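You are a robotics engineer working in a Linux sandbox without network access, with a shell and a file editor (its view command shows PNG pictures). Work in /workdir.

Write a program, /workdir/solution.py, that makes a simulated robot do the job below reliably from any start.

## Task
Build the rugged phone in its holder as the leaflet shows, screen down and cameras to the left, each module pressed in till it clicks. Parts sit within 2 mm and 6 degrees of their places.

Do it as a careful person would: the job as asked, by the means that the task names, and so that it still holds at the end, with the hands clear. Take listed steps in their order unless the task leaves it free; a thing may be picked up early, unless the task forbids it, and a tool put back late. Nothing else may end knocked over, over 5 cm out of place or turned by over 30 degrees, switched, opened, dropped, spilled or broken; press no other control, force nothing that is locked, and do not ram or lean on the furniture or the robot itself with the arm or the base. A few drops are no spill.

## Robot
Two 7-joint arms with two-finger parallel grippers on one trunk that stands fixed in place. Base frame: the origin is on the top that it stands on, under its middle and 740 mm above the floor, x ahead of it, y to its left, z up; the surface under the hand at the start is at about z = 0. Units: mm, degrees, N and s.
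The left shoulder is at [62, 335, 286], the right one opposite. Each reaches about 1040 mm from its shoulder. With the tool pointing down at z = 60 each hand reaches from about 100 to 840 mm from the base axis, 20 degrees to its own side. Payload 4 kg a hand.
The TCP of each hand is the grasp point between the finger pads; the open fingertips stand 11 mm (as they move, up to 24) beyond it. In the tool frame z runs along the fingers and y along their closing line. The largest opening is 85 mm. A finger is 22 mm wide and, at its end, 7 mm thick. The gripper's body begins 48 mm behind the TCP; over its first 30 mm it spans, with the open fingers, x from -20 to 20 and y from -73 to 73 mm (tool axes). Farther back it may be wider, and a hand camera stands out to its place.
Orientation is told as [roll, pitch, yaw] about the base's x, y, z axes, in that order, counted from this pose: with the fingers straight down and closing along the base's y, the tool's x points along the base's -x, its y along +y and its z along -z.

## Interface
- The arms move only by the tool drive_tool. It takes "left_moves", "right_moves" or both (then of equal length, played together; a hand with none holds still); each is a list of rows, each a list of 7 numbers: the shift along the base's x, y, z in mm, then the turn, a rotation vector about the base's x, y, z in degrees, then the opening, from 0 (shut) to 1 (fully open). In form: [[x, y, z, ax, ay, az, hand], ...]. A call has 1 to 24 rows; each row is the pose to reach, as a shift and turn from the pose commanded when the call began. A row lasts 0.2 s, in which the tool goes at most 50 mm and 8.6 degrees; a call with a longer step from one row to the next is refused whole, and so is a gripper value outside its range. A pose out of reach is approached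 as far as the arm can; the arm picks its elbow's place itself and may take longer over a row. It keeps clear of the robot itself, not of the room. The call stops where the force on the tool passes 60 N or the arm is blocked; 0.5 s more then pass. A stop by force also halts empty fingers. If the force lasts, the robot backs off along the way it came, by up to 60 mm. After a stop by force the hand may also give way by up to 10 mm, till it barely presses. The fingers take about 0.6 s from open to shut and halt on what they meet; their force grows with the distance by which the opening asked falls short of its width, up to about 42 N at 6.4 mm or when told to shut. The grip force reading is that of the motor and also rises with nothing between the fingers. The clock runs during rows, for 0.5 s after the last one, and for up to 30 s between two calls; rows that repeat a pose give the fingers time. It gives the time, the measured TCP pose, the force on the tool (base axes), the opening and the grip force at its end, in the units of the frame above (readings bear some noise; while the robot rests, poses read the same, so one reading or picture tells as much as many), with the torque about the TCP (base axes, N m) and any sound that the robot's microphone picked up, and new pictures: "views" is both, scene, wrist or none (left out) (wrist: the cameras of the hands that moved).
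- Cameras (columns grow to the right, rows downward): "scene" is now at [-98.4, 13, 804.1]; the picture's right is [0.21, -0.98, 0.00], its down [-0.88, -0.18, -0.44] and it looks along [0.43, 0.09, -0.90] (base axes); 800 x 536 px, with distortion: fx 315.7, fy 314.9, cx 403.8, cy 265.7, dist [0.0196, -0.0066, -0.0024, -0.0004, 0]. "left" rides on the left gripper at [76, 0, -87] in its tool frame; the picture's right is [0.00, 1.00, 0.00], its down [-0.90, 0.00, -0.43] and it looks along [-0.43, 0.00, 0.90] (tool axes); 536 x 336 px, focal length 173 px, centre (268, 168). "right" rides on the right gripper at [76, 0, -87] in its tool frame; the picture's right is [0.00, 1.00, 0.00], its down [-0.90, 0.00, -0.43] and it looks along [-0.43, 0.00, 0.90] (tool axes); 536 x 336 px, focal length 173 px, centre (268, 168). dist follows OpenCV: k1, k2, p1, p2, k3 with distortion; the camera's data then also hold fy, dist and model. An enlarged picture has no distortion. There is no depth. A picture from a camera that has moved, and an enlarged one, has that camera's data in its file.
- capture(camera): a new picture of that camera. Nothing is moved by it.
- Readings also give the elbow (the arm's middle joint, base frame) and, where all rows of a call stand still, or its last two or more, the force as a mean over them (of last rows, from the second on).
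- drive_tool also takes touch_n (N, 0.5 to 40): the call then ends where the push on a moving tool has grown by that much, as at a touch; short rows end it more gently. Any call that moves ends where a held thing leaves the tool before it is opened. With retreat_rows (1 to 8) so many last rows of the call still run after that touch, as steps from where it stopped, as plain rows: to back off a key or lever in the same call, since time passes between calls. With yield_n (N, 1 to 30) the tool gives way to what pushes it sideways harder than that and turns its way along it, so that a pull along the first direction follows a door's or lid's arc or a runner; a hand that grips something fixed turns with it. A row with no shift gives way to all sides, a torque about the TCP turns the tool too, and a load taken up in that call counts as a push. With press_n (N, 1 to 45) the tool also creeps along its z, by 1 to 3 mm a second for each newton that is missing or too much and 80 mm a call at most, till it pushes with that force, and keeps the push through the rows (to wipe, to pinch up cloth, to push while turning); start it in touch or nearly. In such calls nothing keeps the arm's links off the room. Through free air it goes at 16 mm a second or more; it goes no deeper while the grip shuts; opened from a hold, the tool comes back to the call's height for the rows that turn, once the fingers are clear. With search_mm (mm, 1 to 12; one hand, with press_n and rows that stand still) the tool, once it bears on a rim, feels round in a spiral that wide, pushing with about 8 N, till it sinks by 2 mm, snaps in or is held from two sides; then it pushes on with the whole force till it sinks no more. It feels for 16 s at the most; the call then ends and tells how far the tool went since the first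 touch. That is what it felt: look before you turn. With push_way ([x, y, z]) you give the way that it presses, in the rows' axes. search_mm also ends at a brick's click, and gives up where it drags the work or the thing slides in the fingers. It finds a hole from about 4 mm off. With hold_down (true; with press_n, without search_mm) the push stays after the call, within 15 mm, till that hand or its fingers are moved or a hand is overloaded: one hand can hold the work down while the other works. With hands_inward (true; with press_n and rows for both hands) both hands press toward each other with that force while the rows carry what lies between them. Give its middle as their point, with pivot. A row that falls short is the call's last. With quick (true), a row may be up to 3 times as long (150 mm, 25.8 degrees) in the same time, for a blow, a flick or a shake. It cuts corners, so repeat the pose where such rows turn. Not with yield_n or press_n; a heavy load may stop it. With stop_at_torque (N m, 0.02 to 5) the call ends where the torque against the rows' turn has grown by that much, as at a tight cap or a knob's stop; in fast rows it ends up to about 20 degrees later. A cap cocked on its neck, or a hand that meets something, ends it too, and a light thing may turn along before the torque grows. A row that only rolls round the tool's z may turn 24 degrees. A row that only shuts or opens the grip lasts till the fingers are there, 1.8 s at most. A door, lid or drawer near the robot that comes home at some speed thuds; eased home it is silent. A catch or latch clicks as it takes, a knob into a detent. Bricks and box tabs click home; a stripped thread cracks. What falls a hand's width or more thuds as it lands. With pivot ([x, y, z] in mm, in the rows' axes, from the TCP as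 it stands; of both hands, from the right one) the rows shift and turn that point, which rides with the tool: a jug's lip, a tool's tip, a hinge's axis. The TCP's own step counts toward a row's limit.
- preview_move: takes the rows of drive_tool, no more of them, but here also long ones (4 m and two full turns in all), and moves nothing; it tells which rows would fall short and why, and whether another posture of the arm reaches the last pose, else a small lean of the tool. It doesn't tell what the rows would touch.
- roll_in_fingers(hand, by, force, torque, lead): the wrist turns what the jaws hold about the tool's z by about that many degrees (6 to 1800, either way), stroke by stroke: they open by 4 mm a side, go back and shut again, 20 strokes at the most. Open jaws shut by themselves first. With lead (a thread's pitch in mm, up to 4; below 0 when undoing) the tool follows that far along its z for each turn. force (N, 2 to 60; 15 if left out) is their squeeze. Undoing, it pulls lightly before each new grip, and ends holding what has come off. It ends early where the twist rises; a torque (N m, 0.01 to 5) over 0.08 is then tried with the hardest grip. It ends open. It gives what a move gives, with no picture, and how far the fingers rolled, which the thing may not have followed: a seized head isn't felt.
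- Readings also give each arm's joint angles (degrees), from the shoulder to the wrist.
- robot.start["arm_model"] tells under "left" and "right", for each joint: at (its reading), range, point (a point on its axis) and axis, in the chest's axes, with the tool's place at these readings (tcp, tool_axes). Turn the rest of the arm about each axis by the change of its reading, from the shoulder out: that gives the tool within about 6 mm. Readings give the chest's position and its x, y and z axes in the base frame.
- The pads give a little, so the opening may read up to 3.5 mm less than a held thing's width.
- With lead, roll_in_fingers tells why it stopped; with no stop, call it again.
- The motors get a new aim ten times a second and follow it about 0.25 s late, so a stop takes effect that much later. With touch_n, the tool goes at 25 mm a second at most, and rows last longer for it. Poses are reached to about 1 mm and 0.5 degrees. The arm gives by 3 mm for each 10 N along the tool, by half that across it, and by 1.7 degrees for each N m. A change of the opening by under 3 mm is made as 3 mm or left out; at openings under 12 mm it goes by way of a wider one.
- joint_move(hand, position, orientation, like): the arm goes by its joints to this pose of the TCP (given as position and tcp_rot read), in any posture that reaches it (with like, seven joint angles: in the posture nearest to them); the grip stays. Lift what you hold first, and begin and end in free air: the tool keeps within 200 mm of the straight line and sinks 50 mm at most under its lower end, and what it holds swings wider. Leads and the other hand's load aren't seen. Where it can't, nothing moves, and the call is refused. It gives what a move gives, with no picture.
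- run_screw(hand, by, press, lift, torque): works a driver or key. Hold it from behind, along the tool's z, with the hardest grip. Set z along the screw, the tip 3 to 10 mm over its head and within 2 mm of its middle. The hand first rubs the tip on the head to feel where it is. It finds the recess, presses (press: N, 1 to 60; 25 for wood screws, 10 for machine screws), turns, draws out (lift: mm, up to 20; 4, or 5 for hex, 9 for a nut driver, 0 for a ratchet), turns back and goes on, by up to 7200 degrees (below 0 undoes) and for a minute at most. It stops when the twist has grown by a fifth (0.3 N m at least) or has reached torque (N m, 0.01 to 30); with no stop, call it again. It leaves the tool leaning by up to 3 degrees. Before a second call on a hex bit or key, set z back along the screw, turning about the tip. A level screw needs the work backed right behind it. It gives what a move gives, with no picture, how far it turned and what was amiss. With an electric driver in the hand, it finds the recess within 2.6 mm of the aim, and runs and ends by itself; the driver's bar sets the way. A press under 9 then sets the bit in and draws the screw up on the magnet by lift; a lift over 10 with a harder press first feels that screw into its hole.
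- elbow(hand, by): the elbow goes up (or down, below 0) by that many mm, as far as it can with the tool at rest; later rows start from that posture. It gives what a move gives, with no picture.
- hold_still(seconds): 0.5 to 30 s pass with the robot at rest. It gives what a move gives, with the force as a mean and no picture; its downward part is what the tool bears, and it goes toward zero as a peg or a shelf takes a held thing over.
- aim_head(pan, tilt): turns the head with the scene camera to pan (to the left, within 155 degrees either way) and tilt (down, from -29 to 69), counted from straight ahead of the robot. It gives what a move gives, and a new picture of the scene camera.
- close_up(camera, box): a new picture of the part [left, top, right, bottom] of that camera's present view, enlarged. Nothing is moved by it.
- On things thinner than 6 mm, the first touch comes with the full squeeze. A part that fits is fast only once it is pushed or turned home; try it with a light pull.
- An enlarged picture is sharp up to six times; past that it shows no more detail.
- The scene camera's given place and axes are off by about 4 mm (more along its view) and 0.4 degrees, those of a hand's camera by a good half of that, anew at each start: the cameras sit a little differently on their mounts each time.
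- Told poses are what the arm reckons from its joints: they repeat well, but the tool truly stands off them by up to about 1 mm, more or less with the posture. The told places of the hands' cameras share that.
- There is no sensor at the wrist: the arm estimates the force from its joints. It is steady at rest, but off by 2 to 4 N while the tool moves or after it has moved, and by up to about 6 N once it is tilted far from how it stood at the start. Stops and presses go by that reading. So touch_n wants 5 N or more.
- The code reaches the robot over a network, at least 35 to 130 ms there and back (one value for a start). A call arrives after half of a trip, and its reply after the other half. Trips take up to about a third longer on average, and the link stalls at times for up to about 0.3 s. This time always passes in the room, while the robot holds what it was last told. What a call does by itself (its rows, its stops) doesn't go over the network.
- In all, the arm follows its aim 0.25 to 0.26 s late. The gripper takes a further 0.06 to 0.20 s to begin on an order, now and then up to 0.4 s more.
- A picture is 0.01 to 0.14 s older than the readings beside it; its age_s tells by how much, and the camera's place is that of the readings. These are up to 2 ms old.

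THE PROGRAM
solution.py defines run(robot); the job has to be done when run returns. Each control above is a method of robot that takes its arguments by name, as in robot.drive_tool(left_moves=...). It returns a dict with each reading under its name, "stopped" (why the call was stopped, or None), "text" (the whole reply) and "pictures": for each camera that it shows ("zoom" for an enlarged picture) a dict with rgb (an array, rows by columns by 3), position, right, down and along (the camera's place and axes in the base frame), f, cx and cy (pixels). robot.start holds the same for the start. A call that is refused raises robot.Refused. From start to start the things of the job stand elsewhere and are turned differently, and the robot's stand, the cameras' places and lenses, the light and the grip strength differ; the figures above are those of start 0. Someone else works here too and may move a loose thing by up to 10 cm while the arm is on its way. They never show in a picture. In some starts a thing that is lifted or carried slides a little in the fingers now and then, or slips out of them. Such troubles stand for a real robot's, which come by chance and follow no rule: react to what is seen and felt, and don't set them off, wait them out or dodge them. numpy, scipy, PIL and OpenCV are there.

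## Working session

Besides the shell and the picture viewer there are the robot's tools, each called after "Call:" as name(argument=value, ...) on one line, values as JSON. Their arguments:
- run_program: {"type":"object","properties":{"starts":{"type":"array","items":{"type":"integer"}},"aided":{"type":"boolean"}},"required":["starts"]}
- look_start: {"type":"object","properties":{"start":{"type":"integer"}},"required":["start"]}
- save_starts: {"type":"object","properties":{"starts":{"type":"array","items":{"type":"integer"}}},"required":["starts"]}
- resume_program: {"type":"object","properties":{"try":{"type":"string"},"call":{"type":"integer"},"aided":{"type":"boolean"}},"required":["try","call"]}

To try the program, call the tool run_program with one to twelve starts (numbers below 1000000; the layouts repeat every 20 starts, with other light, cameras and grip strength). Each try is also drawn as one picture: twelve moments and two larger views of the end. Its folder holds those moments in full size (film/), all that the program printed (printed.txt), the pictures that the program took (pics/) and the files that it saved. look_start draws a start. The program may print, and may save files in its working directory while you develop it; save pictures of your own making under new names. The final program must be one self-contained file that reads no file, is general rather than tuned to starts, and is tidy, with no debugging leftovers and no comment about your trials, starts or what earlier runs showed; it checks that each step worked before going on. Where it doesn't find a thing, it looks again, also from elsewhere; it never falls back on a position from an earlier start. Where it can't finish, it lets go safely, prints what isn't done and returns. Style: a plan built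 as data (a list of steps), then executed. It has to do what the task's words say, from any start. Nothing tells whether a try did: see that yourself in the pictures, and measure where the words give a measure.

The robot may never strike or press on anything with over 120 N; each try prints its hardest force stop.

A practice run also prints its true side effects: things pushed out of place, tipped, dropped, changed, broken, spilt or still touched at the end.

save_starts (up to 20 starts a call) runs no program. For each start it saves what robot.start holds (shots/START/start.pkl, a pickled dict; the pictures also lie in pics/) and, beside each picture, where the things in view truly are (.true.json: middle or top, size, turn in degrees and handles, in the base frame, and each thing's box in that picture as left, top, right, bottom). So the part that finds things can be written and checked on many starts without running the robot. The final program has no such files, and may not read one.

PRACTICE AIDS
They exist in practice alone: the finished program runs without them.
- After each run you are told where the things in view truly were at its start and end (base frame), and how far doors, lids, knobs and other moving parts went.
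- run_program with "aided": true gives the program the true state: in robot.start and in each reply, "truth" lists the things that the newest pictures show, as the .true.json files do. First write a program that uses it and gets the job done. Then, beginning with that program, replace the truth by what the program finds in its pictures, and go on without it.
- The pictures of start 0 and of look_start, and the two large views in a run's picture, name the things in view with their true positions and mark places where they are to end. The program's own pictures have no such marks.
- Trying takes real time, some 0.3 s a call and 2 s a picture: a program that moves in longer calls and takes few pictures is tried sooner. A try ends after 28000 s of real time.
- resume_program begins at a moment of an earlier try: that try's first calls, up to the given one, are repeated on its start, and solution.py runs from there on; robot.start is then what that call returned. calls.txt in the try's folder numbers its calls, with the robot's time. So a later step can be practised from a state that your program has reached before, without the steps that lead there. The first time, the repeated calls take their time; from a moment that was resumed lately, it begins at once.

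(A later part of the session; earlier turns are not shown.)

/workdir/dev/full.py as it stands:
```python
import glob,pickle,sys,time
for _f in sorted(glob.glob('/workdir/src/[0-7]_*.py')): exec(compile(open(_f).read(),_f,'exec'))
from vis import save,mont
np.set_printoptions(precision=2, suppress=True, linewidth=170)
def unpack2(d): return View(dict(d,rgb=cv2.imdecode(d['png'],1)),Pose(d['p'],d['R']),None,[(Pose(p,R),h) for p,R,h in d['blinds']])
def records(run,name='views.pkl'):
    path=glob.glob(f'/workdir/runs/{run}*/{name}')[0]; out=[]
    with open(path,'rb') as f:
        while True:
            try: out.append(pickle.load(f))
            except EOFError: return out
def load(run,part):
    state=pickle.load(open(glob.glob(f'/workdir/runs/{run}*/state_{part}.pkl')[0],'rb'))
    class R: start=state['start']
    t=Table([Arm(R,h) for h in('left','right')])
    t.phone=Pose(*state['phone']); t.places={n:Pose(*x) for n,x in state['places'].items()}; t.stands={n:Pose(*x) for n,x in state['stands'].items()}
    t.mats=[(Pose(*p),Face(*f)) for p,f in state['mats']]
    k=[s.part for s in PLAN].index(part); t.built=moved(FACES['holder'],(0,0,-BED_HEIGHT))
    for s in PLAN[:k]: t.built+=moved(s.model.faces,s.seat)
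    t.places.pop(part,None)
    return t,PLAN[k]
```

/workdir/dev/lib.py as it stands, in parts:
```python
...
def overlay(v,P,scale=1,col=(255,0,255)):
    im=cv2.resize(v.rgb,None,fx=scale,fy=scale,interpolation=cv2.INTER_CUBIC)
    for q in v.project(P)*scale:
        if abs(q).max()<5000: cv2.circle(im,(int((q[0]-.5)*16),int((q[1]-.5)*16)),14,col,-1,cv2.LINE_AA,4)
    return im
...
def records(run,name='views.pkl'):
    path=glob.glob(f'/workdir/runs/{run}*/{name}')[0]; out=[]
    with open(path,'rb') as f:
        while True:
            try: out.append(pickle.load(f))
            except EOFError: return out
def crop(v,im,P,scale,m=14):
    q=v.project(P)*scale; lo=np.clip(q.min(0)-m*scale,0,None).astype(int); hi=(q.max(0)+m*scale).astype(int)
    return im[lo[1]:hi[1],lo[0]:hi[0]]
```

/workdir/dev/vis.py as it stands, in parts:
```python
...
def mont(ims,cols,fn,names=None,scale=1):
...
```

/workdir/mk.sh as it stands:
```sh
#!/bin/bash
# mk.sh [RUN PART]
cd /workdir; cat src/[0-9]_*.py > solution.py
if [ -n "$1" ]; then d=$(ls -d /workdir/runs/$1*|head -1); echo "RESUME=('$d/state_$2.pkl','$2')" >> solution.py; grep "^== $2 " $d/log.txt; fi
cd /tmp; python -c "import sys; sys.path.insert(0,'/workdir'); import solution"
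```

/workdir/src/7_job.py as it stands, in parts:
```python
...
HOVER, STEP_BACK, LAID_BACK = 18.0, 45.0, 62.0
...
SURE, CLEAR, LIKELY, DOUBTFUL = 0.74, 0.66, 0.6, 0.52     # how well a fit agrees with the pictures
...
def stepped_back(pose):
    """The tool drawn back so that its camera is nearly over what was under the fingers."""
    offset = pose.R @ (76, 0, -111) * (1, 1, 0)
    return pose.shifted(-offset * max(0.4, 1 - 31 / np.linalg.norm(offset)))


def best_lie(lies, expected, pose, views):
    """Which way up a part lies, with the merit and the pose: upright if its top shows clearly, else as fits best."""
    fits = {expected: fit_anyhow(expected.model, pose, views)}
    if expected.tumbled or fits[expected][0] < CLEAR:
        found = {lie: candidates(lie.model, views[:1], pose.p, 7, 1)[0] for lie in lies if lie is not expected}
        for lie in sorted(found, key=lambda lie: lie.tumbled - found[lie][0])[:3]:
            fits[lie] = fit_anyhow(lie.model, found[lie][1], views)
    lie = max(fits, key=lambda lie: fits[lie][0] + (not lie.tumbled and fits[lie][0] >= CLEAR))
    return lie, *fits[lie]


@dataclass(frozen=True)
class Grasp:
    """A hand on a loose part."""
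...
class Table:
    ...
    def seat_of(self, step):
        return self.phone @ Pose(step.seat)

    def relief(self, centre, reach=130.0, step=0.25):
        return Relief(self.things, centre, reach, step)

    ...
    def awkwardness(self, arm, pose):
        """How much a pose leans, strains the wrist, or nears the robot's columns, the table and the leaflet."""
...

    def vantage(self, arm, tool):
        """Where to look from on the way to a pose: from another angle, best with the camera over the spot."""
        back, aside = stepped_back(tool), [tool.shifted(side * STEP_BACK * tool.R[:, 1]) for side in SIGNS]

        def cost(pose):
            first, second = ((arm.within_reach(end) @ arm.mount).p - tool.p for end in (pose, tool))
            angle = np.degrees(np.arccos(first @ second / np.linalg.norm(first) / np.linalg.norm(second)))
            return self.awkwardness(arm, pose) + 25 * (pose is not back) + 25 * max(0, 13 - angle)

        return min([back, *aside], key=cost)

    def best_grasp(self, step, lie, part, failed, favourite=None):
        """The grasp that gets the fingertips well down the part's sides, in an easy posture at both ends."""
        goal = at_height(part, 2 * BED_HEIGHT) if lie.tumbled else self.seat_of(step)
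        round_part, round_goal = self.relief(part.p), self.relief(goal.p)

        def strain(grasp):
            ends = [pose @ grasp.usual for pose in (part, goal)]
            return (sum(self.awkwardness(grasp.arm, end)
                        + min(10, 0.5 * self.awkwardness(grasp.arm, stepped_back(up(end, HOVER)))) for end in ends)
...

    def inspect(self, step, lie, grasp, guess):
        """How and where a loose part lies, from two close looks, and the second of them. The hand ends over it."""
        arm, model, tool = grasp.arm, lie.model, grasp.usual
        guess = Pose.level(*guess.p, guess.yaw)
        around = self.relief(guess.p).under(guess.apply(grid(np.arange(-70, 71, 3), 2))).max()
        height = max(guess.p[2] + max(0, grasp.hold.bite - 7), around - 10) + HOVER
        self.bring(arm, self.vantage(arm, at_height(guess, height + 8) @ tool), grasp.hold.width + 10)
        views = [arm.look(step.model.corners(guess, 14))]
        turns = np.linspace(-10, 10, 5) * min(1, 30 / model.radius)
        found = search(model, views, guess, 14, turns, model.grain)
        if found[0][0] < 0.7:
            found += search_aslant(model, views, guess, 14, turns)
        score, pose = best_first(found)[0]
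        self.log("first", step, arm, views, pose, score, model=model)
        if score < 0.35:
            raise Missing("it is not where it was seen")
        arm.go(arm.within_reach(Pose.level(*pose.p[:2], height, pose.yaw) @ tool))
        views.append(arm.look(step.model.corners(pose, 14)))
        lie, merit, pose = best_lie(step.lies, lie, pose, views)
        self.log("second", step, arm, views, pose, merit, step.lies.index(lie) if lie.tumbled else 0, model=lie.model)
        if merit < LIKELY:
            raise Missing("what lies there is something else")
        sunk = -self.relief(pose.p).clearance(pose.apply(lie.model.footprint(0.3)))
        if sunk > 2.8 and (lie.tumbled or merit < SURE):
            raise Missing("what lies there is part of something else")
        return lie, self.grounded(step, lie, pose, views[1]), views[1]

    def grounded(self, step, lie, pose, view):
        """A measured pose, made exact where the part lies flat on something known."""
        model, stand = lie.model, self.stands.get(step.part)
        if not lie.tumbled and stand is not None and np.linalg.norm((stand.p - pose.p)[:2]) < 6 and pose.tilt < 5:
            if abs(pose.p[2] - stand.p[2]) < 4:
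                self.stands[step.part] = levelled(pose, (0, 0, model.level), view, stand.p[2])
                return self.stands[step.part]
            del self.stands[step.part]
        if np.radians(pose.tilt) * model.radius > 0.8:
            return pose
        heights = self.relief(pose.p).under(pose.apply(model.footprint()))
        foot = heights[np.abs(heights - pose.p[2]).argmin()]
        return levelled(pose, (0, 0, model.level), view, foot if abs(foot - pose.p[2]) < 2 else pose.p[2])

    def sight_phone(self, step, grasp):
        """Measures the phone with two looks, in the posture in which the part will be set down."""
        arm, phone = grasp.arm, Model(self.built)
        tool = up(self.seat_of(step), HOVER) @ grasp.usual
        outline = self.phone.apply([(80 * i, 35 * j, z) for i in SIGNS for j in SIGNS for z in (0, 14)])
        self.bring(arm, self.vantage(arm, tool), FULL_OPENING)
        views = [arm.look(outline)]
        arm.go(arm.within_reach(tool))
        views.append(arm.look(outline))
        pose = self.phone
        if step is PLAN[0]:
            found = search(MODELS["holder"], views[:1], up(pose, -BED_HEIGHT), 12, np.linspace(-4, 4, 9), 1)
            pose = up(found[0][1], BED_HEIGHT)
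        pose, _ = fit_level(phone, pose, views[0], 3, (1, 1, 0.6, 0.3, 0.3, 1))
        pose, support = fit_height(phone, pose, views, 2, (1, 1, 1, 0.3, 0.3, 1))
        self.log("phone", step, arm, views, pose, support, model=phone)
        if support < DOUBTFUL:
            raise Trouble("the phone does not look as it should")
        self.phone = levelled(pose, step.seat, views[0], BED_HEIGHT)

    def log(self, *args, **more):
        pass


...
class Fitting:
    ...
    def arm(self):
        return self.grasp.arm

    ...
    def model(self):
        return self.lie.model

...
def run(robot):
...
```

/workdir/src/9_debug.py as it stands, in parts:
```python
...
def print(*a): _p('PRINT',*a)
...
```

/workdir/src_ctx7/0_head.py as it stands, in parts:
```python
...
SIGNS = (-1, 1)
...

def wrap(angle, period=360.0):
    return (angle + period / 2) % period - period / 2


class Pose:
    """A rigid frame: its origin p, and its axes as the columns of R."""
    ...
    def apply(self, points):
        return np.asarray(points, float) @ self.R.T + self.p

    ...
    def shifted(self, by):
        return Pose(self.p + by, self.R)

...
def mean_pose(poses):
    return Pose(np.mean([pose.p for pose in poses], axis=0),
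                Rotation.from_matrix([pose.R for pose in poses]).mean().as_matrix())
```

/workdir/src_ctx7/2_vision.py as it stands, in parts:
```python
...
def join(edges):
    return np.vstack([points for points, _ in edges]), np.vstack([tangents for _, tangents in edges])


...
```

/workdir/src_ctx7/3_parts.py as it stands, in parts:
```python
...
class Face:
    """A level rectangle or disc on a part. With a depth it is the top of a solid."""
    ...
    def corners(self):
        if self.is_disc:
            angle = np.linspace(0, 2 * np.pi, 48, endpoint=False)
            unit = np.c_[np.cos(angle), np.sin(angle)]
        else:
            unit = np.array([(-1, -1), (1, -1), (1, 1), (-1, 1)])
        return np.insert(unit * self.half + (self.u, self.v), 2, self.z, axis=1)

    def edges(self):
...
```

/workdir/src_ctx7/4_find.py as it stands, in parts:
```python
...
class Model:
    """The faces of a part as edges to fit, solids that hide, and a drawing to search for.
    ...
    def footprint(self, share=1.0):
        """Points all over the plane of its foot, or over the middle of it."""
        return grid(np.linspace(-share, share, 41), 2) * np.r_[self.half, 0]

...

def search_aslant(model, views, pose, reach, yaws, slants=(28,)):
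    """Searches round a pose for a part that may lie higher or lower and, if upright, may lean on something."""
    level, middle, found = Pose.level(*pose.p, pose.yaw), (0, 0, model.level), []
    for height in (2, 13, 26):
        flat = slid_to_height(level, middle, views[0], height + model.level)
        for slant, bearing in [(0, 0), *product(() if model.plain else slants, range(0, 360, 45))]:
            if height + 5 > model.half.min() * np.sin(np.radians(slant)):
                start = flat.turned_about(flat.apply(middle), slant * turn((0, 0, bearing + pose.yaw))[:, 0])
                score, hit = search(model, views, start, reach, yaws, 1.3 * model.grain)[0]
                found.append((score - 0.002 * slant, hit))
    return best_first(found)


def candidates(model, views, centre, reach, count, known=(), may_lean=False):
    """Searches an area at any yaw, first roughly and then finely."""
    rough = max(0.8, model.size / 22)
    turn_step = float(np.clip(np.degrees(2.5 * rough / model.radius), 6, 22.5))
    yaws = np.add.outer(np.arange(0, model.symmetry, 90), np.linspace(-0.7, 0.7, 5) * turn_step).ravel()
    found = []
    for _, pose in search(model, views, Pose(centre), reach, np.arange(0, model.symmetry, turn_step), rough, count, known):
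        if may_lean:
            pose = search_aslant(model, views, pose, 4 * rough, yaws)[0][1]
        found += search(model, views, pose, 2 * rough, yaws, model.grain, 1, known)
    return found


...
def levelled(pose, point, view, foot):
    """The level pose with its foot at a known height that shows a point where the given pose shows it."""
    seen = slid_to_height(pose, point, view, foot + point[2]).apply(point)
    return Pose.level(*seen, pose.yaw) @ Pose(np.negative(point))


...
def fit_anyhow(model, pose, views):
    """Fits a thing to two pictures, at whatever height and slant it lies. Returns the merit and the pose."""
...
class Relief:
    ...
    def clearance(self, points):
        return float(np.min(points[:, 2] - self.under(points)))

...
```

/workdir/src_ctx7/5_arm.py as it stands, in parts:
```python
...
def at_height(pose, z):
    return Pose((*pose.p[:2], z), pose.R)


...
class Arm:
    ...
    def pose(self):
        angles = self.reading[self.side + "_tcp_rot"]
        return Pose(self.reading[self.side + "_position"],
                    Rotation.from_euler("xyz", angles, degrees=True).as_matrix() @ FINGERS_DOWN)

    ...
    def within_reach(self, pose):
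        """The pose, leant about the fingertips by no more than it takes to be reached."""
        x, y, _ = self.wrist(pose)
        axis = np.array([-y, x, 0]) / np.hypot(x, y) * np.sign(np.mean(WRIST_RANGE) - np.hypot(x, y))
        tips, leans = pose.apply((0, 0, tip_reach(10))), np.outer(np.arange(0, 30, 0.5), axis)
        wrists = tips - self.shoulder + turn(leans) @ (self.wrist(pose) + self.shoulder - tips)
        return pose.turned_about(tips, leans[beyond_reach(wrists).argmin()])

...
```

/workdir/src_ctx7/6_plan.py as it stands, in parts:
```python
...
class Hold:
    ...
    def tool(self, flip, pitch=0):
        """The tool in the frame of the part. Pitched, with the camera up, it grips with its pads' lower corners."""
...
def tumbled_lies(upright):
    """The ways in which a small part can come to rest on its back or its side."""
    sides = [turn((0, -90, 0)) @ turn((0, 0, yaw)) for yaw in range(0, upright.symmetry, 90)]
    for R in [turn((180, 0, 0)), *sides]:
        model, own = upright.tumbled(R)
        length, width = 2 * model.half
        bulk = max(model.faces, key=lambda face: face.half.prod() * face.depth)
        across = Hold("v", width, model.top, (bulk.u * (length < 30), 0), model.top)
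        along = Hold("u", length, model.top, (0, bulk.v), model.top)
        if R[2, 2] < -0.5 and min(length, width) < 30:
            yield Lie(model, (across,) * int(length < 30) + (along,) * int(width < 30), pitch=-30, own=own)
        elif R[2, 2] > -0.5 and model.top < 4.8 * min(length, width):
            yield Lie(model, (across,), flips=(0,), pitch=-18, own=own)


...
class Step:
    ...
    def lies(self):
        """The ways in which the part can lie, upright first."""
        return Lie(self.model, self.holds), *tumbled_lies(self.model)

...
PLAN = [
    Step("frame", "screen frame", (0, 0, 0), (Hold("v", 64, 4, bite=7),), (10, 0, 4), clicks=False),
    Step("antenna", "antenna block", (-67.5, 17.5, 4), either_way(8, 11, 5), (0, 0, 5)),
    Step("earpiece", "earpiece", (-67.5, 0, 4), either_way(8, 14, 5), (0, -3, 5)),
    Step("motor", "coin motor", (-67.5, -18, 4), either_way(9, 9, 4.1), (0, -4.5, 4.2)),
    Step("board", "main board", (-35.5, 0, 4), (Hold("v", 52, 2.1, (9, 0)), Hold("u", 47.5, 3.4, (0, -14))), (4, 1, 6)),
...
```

```bash
cd /workdir && W=200 python dev/ev.py 031_start8 link | sed -n 6,20p | cut -c1-150; cd dev; N=8 python - <<'E'
from lib import *
ims=[];names=[]
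for run,ks in(('031_start8',(1,2)),('031_start5',(1,))):
    R=[r for r in records(run) if r['part']=='link' and r['tag']=='second']
    for k in ks:
        r=R[k]; m=Model([Face(*f) for f in r['faces']],360,r.get('edges')); pose=Pose(r['p'],r['R'])
        for v in map(unpack2,r['views']):
            im=overlay(v,pose.apply(m.edges[0]),2); im=crop(v,im,m.corners(pose),2,40); s=250/max(im.shape[:2])
            ims.append(cv2.resize(im,None,fx=s,fy=s,interpolation=cv2.INTER_AREA)); names.append('%s %.2f'%(run[-2:],r['support']))
mont(ims,6,'../pics/a.png',names)
E
```

```text
1852 link gripped l  [-2.86 0.08 28.60 | t24.0] v -24 20 w10.0 g24 F[0 3 2]
DROP link 23 28 [312.49 -16.24 60.50 | t97.9] phone uv [ -4. -61.  41.]
PRINT power link: dropped on purpose
HITS 17 [(4, 274, 5, 13, 150, 0, 0.78), (2, 275, 5, 26, 150, 0, 0.78), (2, 271, 7, 13, -29, 0, 0.77), (1, 269, 14, 2, -116, 0, 0.75)]
1911 link first l (274.6 6.9 13.00 y150.2 t0.0) s=0.76  
1912 link second l (268.7 14.2 -0.44 y-119.3 t2.5) s=0.75 1 
1926 link first l (262.8 27.5 26.00 y-109.3 t0.0) s=0.39  
1928 link second l (267.1 19.3 3.05 y-28.8 t14.0) s=0.38 0 
PRINT power link: what lies there is something else
1941 link first l (274.3 7.2 26.00 y150.2 t0.0) s=0.78  
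1942 link second l (269.0 14.0 -0.20 y-119.3 t2.6) s=0.74 1 
1956 link first l (262.7 27.4 26.00 y-109.3 t0.0) s=0.39  
1958 link second l (269.1 18.8 -1.41 y-28.4 t43.8) s=0.37 0 
PRINT power link: what lies there is something else
1969 link first l (262.0 31.2 13.00 y-110.7 t0.0) s=0.41  
```

View /workdir/pics/a.png

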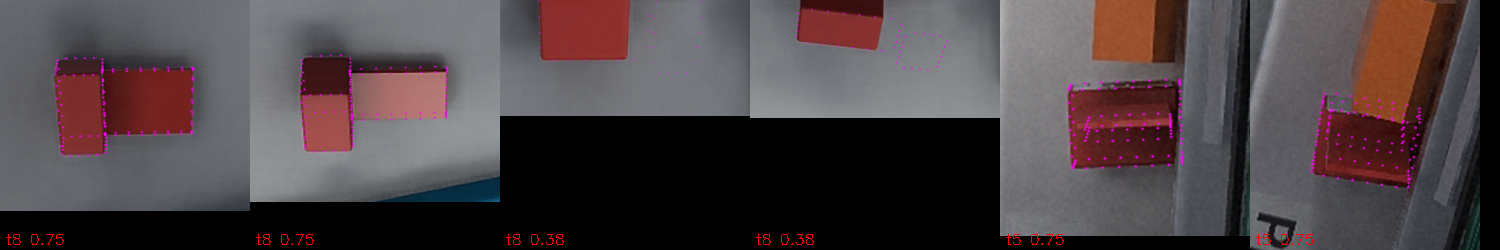

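```bash
cd /workdir && python - <<'E'
p='src/7_job.py'; s=open(p).read()
def rep(a,b):
    global s
    assert s.count(a)==1,(s.count(a),a); s=s.replace(a,b)
i=s.index('    def vantage(self'); j=s.index('    def best_grasp(')
s=s[:i]+'''    def vantage(self, arm, tool, spot):
        """Where to look from on the way to a pose: from another angle, best with the camera over the spot."""
        back = stepped_back(tool)
        others = [mean_pose([back, back, tool]), *[tool.shifted(side * STEP_BACK * tool.R[:, 1]) for side in SIGNS]]

        def cost(pose):
            first, second = (arm.within_reach(end) @ arm.mount for end in (pose, tool))
            apart = angle_between(first.p - tool.p, second.p - tool.p)
            off_centre = angle_between(first.R[:, 2], spot - first.p)
            return (self.awkwardness(arm, pose) + 25 * (pose is not back) + 25 * max(0, 13 - apart)
                    + 10 * max(0, off_centre - 33))

        return min([back, *others], key=cost)

'''+s[j:]
rep('self.vantage(arm, at_height(guess, height + 8) @ tool)','self.vantage(arm, at_height(guess, height + 8) @ tool, guess.p)')
rep('self.vantage(arm, tool)','self.vantage(arm, tool, self.seat_of(step).p)')
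i=s.index('def best_lie('); j=s.index('@dataclass(frozen=True)\nclass Grasp')
s=s[:i]+s[j:]
rep('''    def inspect(self, step''','''    def sunk(self, model, pose):
        """How far the foot of a part would lie inside what is known to be there."""
        return -self.relief(pose.p).clearance(pose.apply(model.footprint(0.3)))

    def best_lie(self, step, expected, pose, views):
        """Which way up a part lies, with the merit and the pose: upright if its top shows clearly, else as fits best."""
        def weigh(lie, start):
            merit, found = fit_anyhow(lie.model, start, views)
            return merit - 0.03 * lie.tumbled * max(0, self.sunk(lie.model, found) - 2), found

        fits = {expected: weigh(expected, pose)}
        if expected.tumbled or fits[expected][0] < CLEAR:
            found = {lie: candidates(lie.model, views[:1], pose.p, 7, 1)[0] for lie in step.lies if lie is not expected}
            for lie in sorted(found, key=lambda lie: lie.tumbled - found[lie][0])[:3]:
                fits[lie] = weigh(lie, found[lie][1])
        lie = max(fits, key=lambda lie: fits[lie][0] + (not lie.tumbled and fits[lie][0] >= CLEAR))
        return lie, *fits[lie]

    def inspect(self, step''')
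rep('best_lie(step.lies, lie, pose, views)','self.best_lie(step, lie, pose, views)')
rep('''        sunk = -self.relief(pose.p).clearance(pose.apply(lie.model.footprint(0.3)))
        if sunk > 2.8 and (lie.tumbled or merit < SURE):
''','''        if not lie.tumbled and merit < SURE and self.sunk(lie.model, pose) > 2.8:
''')
rep('''        return levelled(pose, (0, 0, model.level), view, foot if abs(foot - pose.p[2]) < 2 else pose.p[2])''',
'''        flat = -2 < foot - pose.p[2] < (5 if lie.tumbled else 2)
        return levelled(pose, (0, 0, model.level), view, foot if flat else pose.p[2])''')
open(p,'w').write(s)
p='src/0_head.py'; s=open(p).read()
rep('''def wrap(''','''def angle_between(a, b):
    return np.degrees(np.arctan2(np.linalg.norm(np.cross(a, b)), np.dot(a, b)))


def wrap(''')
open(p,'w').write(s)
p='src/6_plan.py'; s=open(p).read()
rep('''model.top < 4.8 * min(length, width):''','''model.top < 4.8 * min(length, width) and bulk.z - bulk.depth < 3:''')
open(p,'w').write(s)
E
./mk.sh; W=200 python dev/ev.py 031_start8 shield | grep -v "first\|PRINT" | sed -n 4,9p | cut -c1-170;  W=200 python dev/ev.py 031_start8 reader | grep "HITS\|DROP" | head -3| cut -c1-170; W=200 python dev/ev.py 031_start13 reader | grep "HITS\|DROP" | cut -c1-170; cd dev; python - <<'E'
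from full import *
for s in PLAN: print(s.part,[(tuple(np.round(2*l.model.half,1).tolist()),round(l.model.top,1)) for l in s.lies[1:]])
E
```

```text
743 shield second l (374.7 168.7 13.52 y-117.6 t1.2) s=0.93 0 
752 shield gripped l  [-0.04 3.67 24.80 | t0.2] u 0 24 w14.1 g16 F[ 0 -1  1]
STOPPED 755.0 drive_tool [place, _carry2, carry_over, follow, drive] stopped in row 14 (left hand): the held thing left the tool; the comma [array([393.,  62.,  63.])]
HITS 4 [(0, 392, 69, 2, 164, 28, 0.69), (0, 391, 68, 13, 169, 0, 0.58), (2, 423, 69, 2, 0, 0, 0.56), (1, 391, 67, 2, 167, 0, 0.55)]
794 shield second l (389.6 64.3 -5.39 y167.3 t11.2) s=0.57 1 
804 shield second l (390.0 62.8 -13.07 y167.2 t5.4) s=0.60 1 
DROP reader 15 19 [360.83 24.88 70.10 | t94.5] phone uv [-44. -13.  50.]
HITS 28 [(0, 354, 28, 2, 7, 0, 0.52), (2, 336, -25, 26, 0, 0, 0.5), (1, 364, 92, 26, 0, 0, 0.5), (2, 336, -25, 26, 0, 0, 0.5)]
HITS 29 [(2, 333, -29, 26, 0, 0, 0.62), (2, 333, -29, 26, 0, 0, 0.61), (2, 333, -29, 26, 0, 0, 0.59), (2, 333, -17, 26, 0, 0, 0.58)]
DROP reader 18 19 [373.55 14.47 70.30 | t94.0] phone uv [-34.   0.  50.]
HITS 37 [(2, 337, -26, 26, 0, 0, 0.51), (2, 337, -27, 26, 0, 0, 0.49), (2, 337, -15, 26, 0, 0, 0.46), (2, 337, -1, 26, 0, 0, 0.41)]
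HITS 38 [(2, 334, -30, 26, 0, 0, 0.56), (2, 334, -29, 26, 0, 0, 0.56), (2, 334, -30, 26, 0, 0, 0.56), (2, 334, -1, 26, 0, 0, 0.54)]
HITS 40 [(0, 547, 132, 2, 0, 0, 0.89), (0, 546, 131, 2, 7, 0, 0.89), (0, 591, -292, 27, 4, 28, 0.77), (2, 585, -307, 2, 72, 0, 0.69)]
HITS 41 [(2, 294, 78, 2, 151, 0, 0.46), (1, 334, 70, 13, 7, 0, 0.43), (1, 416, 74, 2, -7, 0, 0.4), (2, 339, -19, 26, 0, 0, 0.4)]
HITS 42 [(2, 336, -33, 26, 0, 0, 0.56), (2, 336, -33, 26, 0, 0, 0.56), (2, 336, -33, 26, 0, 0, 0.56), (2, 336, -20, 26, 0, 0, 0.52)]
HITS 44 [(0, 546, 130, 2, 20, 0, 0.9), (0, 547, 132, 2, -7, 0, 0.9), (1, 548, 132, 2, 0, 0, 0.71), (2, 554, -365, 26, 54, 0, 0.7)]
frame []
antenna [((7.9, 10.9), np.float64(5.2)), ((4.9, 10.9), np.float64(7.9)), ((4.9, 7.9), np.float64(10.9))]
earpiece [((8.0, 14.0), np.float64(5.2)), ((4.9, 14.0), np.float64(8.0)), ((4.9, 8.0), np.float64(14.0))]
motor [((9.0, 9.0), np.float64(4.6)), ((4.5, 9.0), np.float64(9.0))]
board []
speaker [((20.6, 21.7), np.float64(6.2)), ((5.3, 21.7), np.float64(20.6)), ((5.3, 20.6), np.float64(21.7))]
charge [((20.7, 21.8), np.float64(5.5)), ((5.5, 21.8), np.float64(20.7)), ((5.5, 20.7), np.float64(21.8)), ((5.5, 21.8), np.float64(20.7)), ((5.5, 20.7), np.float64(21.8))]
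card [((13.9, 11.9), np.float64(4.2)), ((3.9, 11.9), np.float64(13.9)), ((3.9, 13.9), np.float64(11.9))]
shield [((13.9, 11.9), np.float64(4.1)), ((3.9, 11.9), np.float64(13.9)), ((3.9, 13.9), np.float64(11.9))]
small [((8.9, 8.9), np.float64(6.4)), ((5.0, 8.9), np.float64(8.9))]
medium [((10.9, 10.9), np.float64(6.9)), ((5.5, 10.9), np.float64(10.9))]
large [((12.9, 12.9), np.float64(7.4)), ((6.0, 12.9), np.float64(12.9))]
cell []
ribbon [((75.5, 10.0), np.float64(7.7)), ((7.7, 75.5), np.float64(10.0))]
link [((18.0, 10.0), np.float64(7.2)), ((7.0, 10.0), np.float64(18.1)), ((7.0, 18.1), np.float64(10.0)), ((7.0, 18.1), np.float64(10.0))]
coil [((25.9, 22.0), np.float64(3.0))]
cover []
grip [((49.8, 17.9), np.float64(4.1)), ((3.9, 49.8), np.float64(17.9))]
reader [((12.0, 12.0), np.float64(4.1)), ((4.0, 12.0), np.float64(12.0))]
window [((17.9, 49.8), np.float64(4.2)), ((3.8, 49.8), np.float64(17.9))]
```

```bash
cd /workdir/dev && python - <<'E'
from lib import *
ims=[];names=[]
for run,spec in (('031_start8',('shield',0)),('031_start8',('reader',1))):
    R=[r for r in records(run) if r['part']==spec[0] and r['tag']=='second'][1+spec[1]-spec[1]]
    m=Model([Face(*f) for f in R['faces']],360,R.get('edges')); pose=Pose(R['p'],R['R'])
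    for v in map(unpack2,R['views']):
        im=overlay(v,pose.apply(m.edges[0]),2); im=crop(v,im,m.corners(pose),2,70); s=300/max(im.shape[:2])
        ims.append(cv2.resize(im,None,fx=s,fy=s,interpolation=cv2.INTER_AREA)); names.append('%s %.2f'%(spec[0],R['support']))
mont(ims,4,'../pics/a.png',names)
a=cv2.imread('../pics/a.png'); f=sorted(glob.glob('/workdir/runs/031_start13/film/*'))
print([x.split('/')[-1] for x in f][-4:]); b=cv2.imread(f[-1]); b=cv2.resize(b,None,fx=800/b.shape[1],fy=800/b.shape[1],interpolation=cv2.INTER_AREA)
out=np.zeros((a.shape[0]+b.shape[0],max(a.shape[1],800),3),np.uint8); out[:a.shape[0],:a.shape[1]]=a; out[a.shape[0]:,:800]=b; cv2.imwrite('../pics/a.png',out)
E
```

```text
['08_2916s.png', '09_3434s.png', '10_4015s.png', '11_4600s.png']
```

View /workdir/pics/a.png

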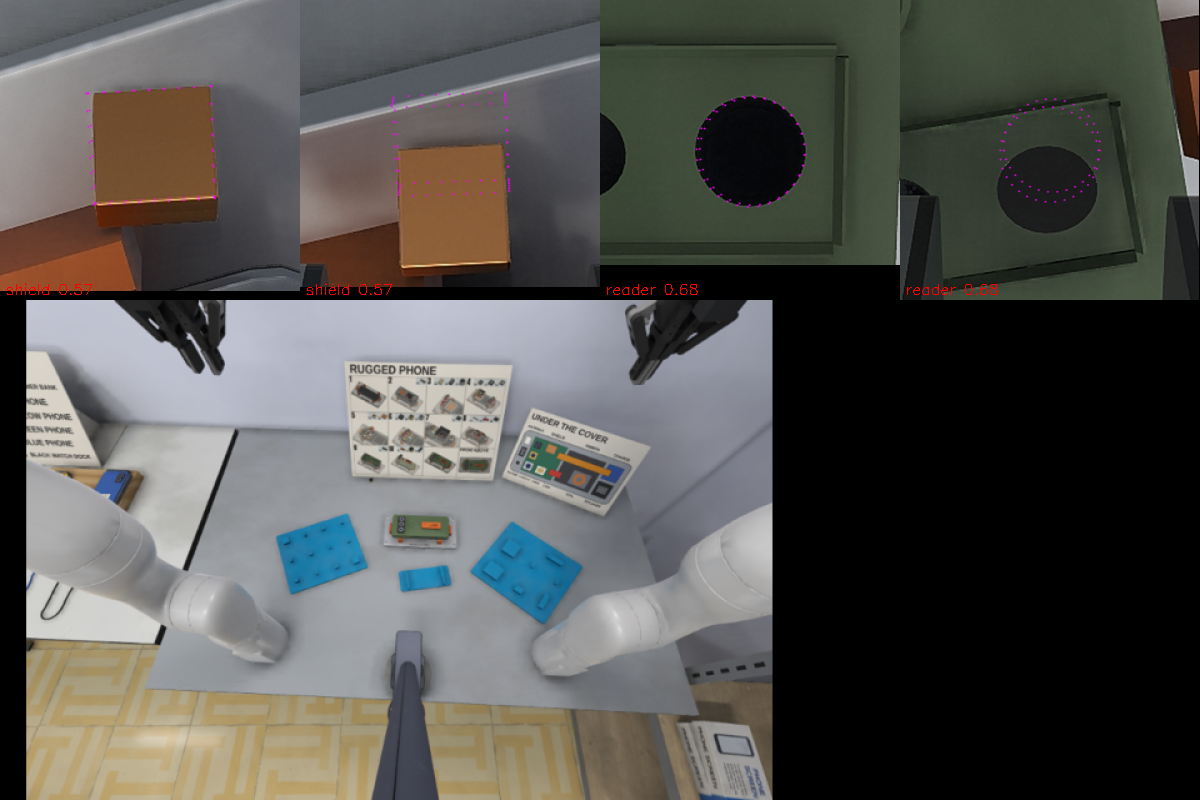

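```bash
cd /workdir/dev && cat > f6.py <<'E'
from full import *
import re
src=open('/workdir/src/4_find.py').read()
fn=src[src.index('def search_aslant'):src.index('def candidates')]
old=search_aslant; exec(fn.replace('() if model.plain else slants','() if model.plain and len(slants)==1 else slants')); new=search_aslant
for run in sys.argv[1:]:
    R=records(run); cache={}
    for a,r in zip(R,R[1:]):
        if r['tag']!='second' or a['tag']!='first': continue
        step=next(s for s in PLAN if s.part==r['part'])
        key=lambda x:[tuple(np.round(np.array(f[:5],float),2)) for f in x]
        idx=lambda rec:next((i for i,l in enumerate(step.lies) if key([(f.u,f.v,f.z,f.length,f.width) for f in l.model.faces])==key(rec['faces'])),None)
        e,g=idx(a),idx(r)
        if e is None or (g==0 and r['support']>.75): continue
        k=(r['part'],*np.round(a['p'][:2]/8))
        if k in cache: continue
        cache[k]=1
        t,_=load(run,r['part']); V=[unpack2(v) for v in r['views']]; out=[]
        for f in (old,new):
            search_aslant=f
            lie,m,p=t.best_lie(step,step.lies[e],Pose(a['p'],a['R']),V); out.append((m,'L%d (%.0f %.0f %.0f t%.0f) %.2f'%(step.lies.index(lie),*p.p,p.tilt,m)))
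        if max(out)[0]>.58 or r['support']>.6: print(run[-2:],r['part'],'was L%s %.2f'%(g,r['support']),'|',out[0][1],'|',out[1][1] if out[1][1]!=out[0][1] else '=',flush=True)
E
(timeout 560 python f6.py 031_start8 031_start5 031_start2 > /tmp/a.txt 2>&1 &  timeout 560 python f6.py 031_start13 031_start6 031_start11 > /tmp/b.txt 2>&1; wait); cat /tmp/a.txt /tmp/b.txt
```

```text
t8 shield was L3 0.63 | L3 (422 30 27 t4) 0.63 | =
t8 small was L2 0.81 | L2 (307 155 5 t0) 0.81 | =
t8 small was L2 0.72 | L2 (307 155 5 t2) 0.72 | =
t8 link was L0 0.74 | L0 (316 190 13 t1) 0.74 | =
t8 link was L1 0.74 | L1 (269 14 -0 t3) 0.74 | =
t8 link was L1 0.76 | L1 (269 14 -0 t3) 0.76 | =
t8 link was L1 0.85 | L1 (269 14 -0 t1) 0.85 | =
t8 link was L1 0.72 | L1 (269 14 -1 t1) 0.72 | =
t8 cover was L0 0.69 | L0 (486 -42 0 t0) 0.69 | =
t8 reader was L1 0.68 | L0 (357 32 32 t11) 0.47 | =
t5 charge was L0 0.72 | L0 (457 337 13 t2) 0.72 | =
t5 cell was L0 0.73 | L0 (220 -266 14 t1) 0.73 | =
t5 ribbon was L0 0.73 | L0 (315 -351 13 t0) 0.73 | =
t5 ribbon was L1 0.80 | L1 (357 -243 5 t1) 0.80 | =
t5 ribbon was L2 0.84 | L2 (389 -488 -0 t1) 0.84 | =
t5 ribbon was L2 0.82 | L2 (399 -463 -0 t1) 0.82 | =
t5 link was LNone 0.75 | L2 (337 20 17 t2) 0.55 | =
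t5 cover was L0 0.73 | L0 (479 31 0 t0) 0.73 | =
t2 shield was L1 0.71 | L1 (296 174 5 t2) 0.71 | =
t2 shield was L1 0.75 | L1 (134 149 -0 t1) 0.75 | =
t2 shield was L2 0.80 | L2 (124 148 0 t1) 0.80 | =
t2 small was L0 0.75 | L0 (352 158 13 t0) 0.75 | =
t2 small was L2 0.83 | L2 (341 184 6 t1) 0.83 | =
t2 cover was L0 0.67 | L0 (475 -76 0 t0) 0.67 | =
t2 window was L1 0.80 | L1 (486 59 0 t1) 0.80 | =
t2 window was L2 0.78 | L2 (407 319 0 t0) 0.78 | =
13 shield was L3 0.59 | L3 (374 68 41 t4) 0.59 | =
13 shield was L3 0.65 | L3 (371 68 31 t1) 0.65 | =
13 shield was L1 0.86 | L1 (267 58 0 t1) 0.86 | =
13 shield was L2 0.81 | L2 (226 62 0 t1) 0.81 | =
13 small was L0 0.73 | L0 (389 197 14 t1) 0.73 | =
13 ribbon was L0 0.69 | L0 (370 -188 -6 t3) 0.69 | =
13 ribbon was L1 0.74 | L1 (371 -187 0 t1) 0.74 | =
13 ribbon was L1 0.74 | L1 (400 -437 0 t2) 0.74 | =
13 ribbon was L2 0.79 | L2 (398 -446 1 t2) 0.79 | =
13 ribbon was L2 0.83 | L2 (389 -478 0 t1) 0.83 | =
13 ribbon was L2 0.81 | L2 (383 -458 0 t1) 0.81 | =
13 link was LNone 0.75 | L2 (258 40 0 t3) 0.65 | =
13 cover was L0 0.72 | L0 (467 -46 0 t0) 0.72 | =
13 window was L0 0.74 | L0 (395 -180 1 t0) 0.74 | =
t6 charge was L0 0.75 | L0 (302 341 13 t1) 0.75 | =
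t6 card was L1 0.85 | L1 (217 186 4 t1) 0.85 | =
t6 card was L3 0.81 | L3 (237 62 0 t1) 0.81 | =
t6 card was L2 0.60 | L2 (344 10 34 t9) 0.60 | =
t6 shield was L3 0.84 | L3 (319 179 5 t1) 0.84 | =
```

```bash
cd /workdir/dev && sed -i 's/^from full import \*/from full import *\nimport full/; s/            search_aslant=f/            full.search_aslant=f/; s/if max(out)\[0\]>.58 or r\[.support.\]>.6:/if abs(out[0][0]-out[1][0])>.02 and max(out)[0]>.56:/' f6.py && (timeout 570 python f6.py 031_start8 031_start5 > /tmp/a.txt 2>&1 &  timeout 570 python f6.py 031_start13 031_start6 > /tmp/b.txt 2>&1; wait); cat /tmp/a.txt /tmp/b.txt; cd ..; python - <<'E'
import glob,re,collections,numpy as np
D=collections.defaultdict(list)
for d in glob.glob('runs/031*'):
    for b in open(d+'/log.txt').read().split('\n== ')[1:]:
        for tag in('second','phone','in hand','seated'):
            l=next((l for l in b.split('\n') if f' {tag} ' in l and 's=' in l),None)
            if l: D[tag,b.split()[0]].append(float(l.split('s=')[1][:4]))
for tag in('second','phone','in hand','seated'): print(tag,' '.join('%s %.2f'%(p,min(v)) for (t,p),v in D.items() if t==tag and min(v)<.8))
E
```

```text
t8 shield was L2 0.49 | L2 (414 -35 19 t2) 0.49 | L3 (407 -38 40 t8) 0.57
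t5 link was LNone 0.75 | L2 (337 20 17 t2) 0.55 | L2 (337 19 16 t9) 0.58
13 shield was L0 0.48 | L0 (355 153 -4 t22) 0.48 | L1 (355 154 4 t38) 0.71
13 shield was L3 0.59 | L3 (374 68 41 t4) 0.59 | L3 (375 65 40 t15) 0.67
second antenna 0.78 board 0.75 charge 0.72 small 0.73 medium 0.75 cell 0.73 ribbon 0.73 link 0.74 coil 0.76 cover 0.67
phone speaker 0.78 card 0.79 shield 0.76 small 0.70 medium 0.73 large 0.72 cell 0.74 ribbon 0.76 link 0.68 coil 0.71 cover 0.68 grip 0.78
in hand motor 0.47 board 0.73 charge 0.74 small 0.72 medium 0.77
seated card 0.78 cell 0.73
```

```bash
cd /workdir && ./mk.sh && cat dev/sum.py
```

```text
"""sum.py RUNPREFIX: anomalies per run"""
import sys,glob,re
for d in sorted(sum([glob.glob(f'/workdir/runs/{a}*') for a in sys.argv[1:]],[])):
    L=open(d+'/log.txt').read().split('\n'); parts=[l.split()[1] for l in L if l.startswith('== ')]
    snaps=sum('snap' in l for l in L)
    print('##',d.split('/')[-1],len(parts),'parts',snaps,'snaps',[l for l in L if l.startswith('END')] or 'NO END')
    seen={}
    for l in L:
        if l.startswith('== '): seen={}
        show=l.startswith(('PRINT','STOPPED','HEARD','REFUSED','HITS','DROP'))
        m=re.search(r'\[(\S+) (\S+) (\S+) \| (\S+) (\S+) (\S+)\]',l); s=re.search(r's=(\S+)',l)
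        if m and (' in hand ' in l or ' seated ' in l):
            v=[abs(float(x)) for x in m.groups()]
            show|=max(v[:2])>(1.5 if ' in hand ' in l else 1.1) or max(v[3:])>3.5
        if s and float(s.group(1))<0.62 and ' first ' not in l: show=True
        if l.startswith('survey') and ' 2 20 {' not in l: l=l[:l.index('{')]; show=True
        if 'left the tool' in l:
            if l.startswith('PRINT'): continue
            l='SLIP '+l.split()[1]+' '+l[l.index('['):l.index(']')+1].replace("'",'')+l[l.rindex('[array'):]
        l=l.split(' Not fitted')[0].replace("'",'').replace('array','')
        key=re.sub(r'[-\d.]+','',l)[:60]; seen[key]=seen.get(key,0)+1
        if show and seen[key]<=3: print('  ',l[:150])
```

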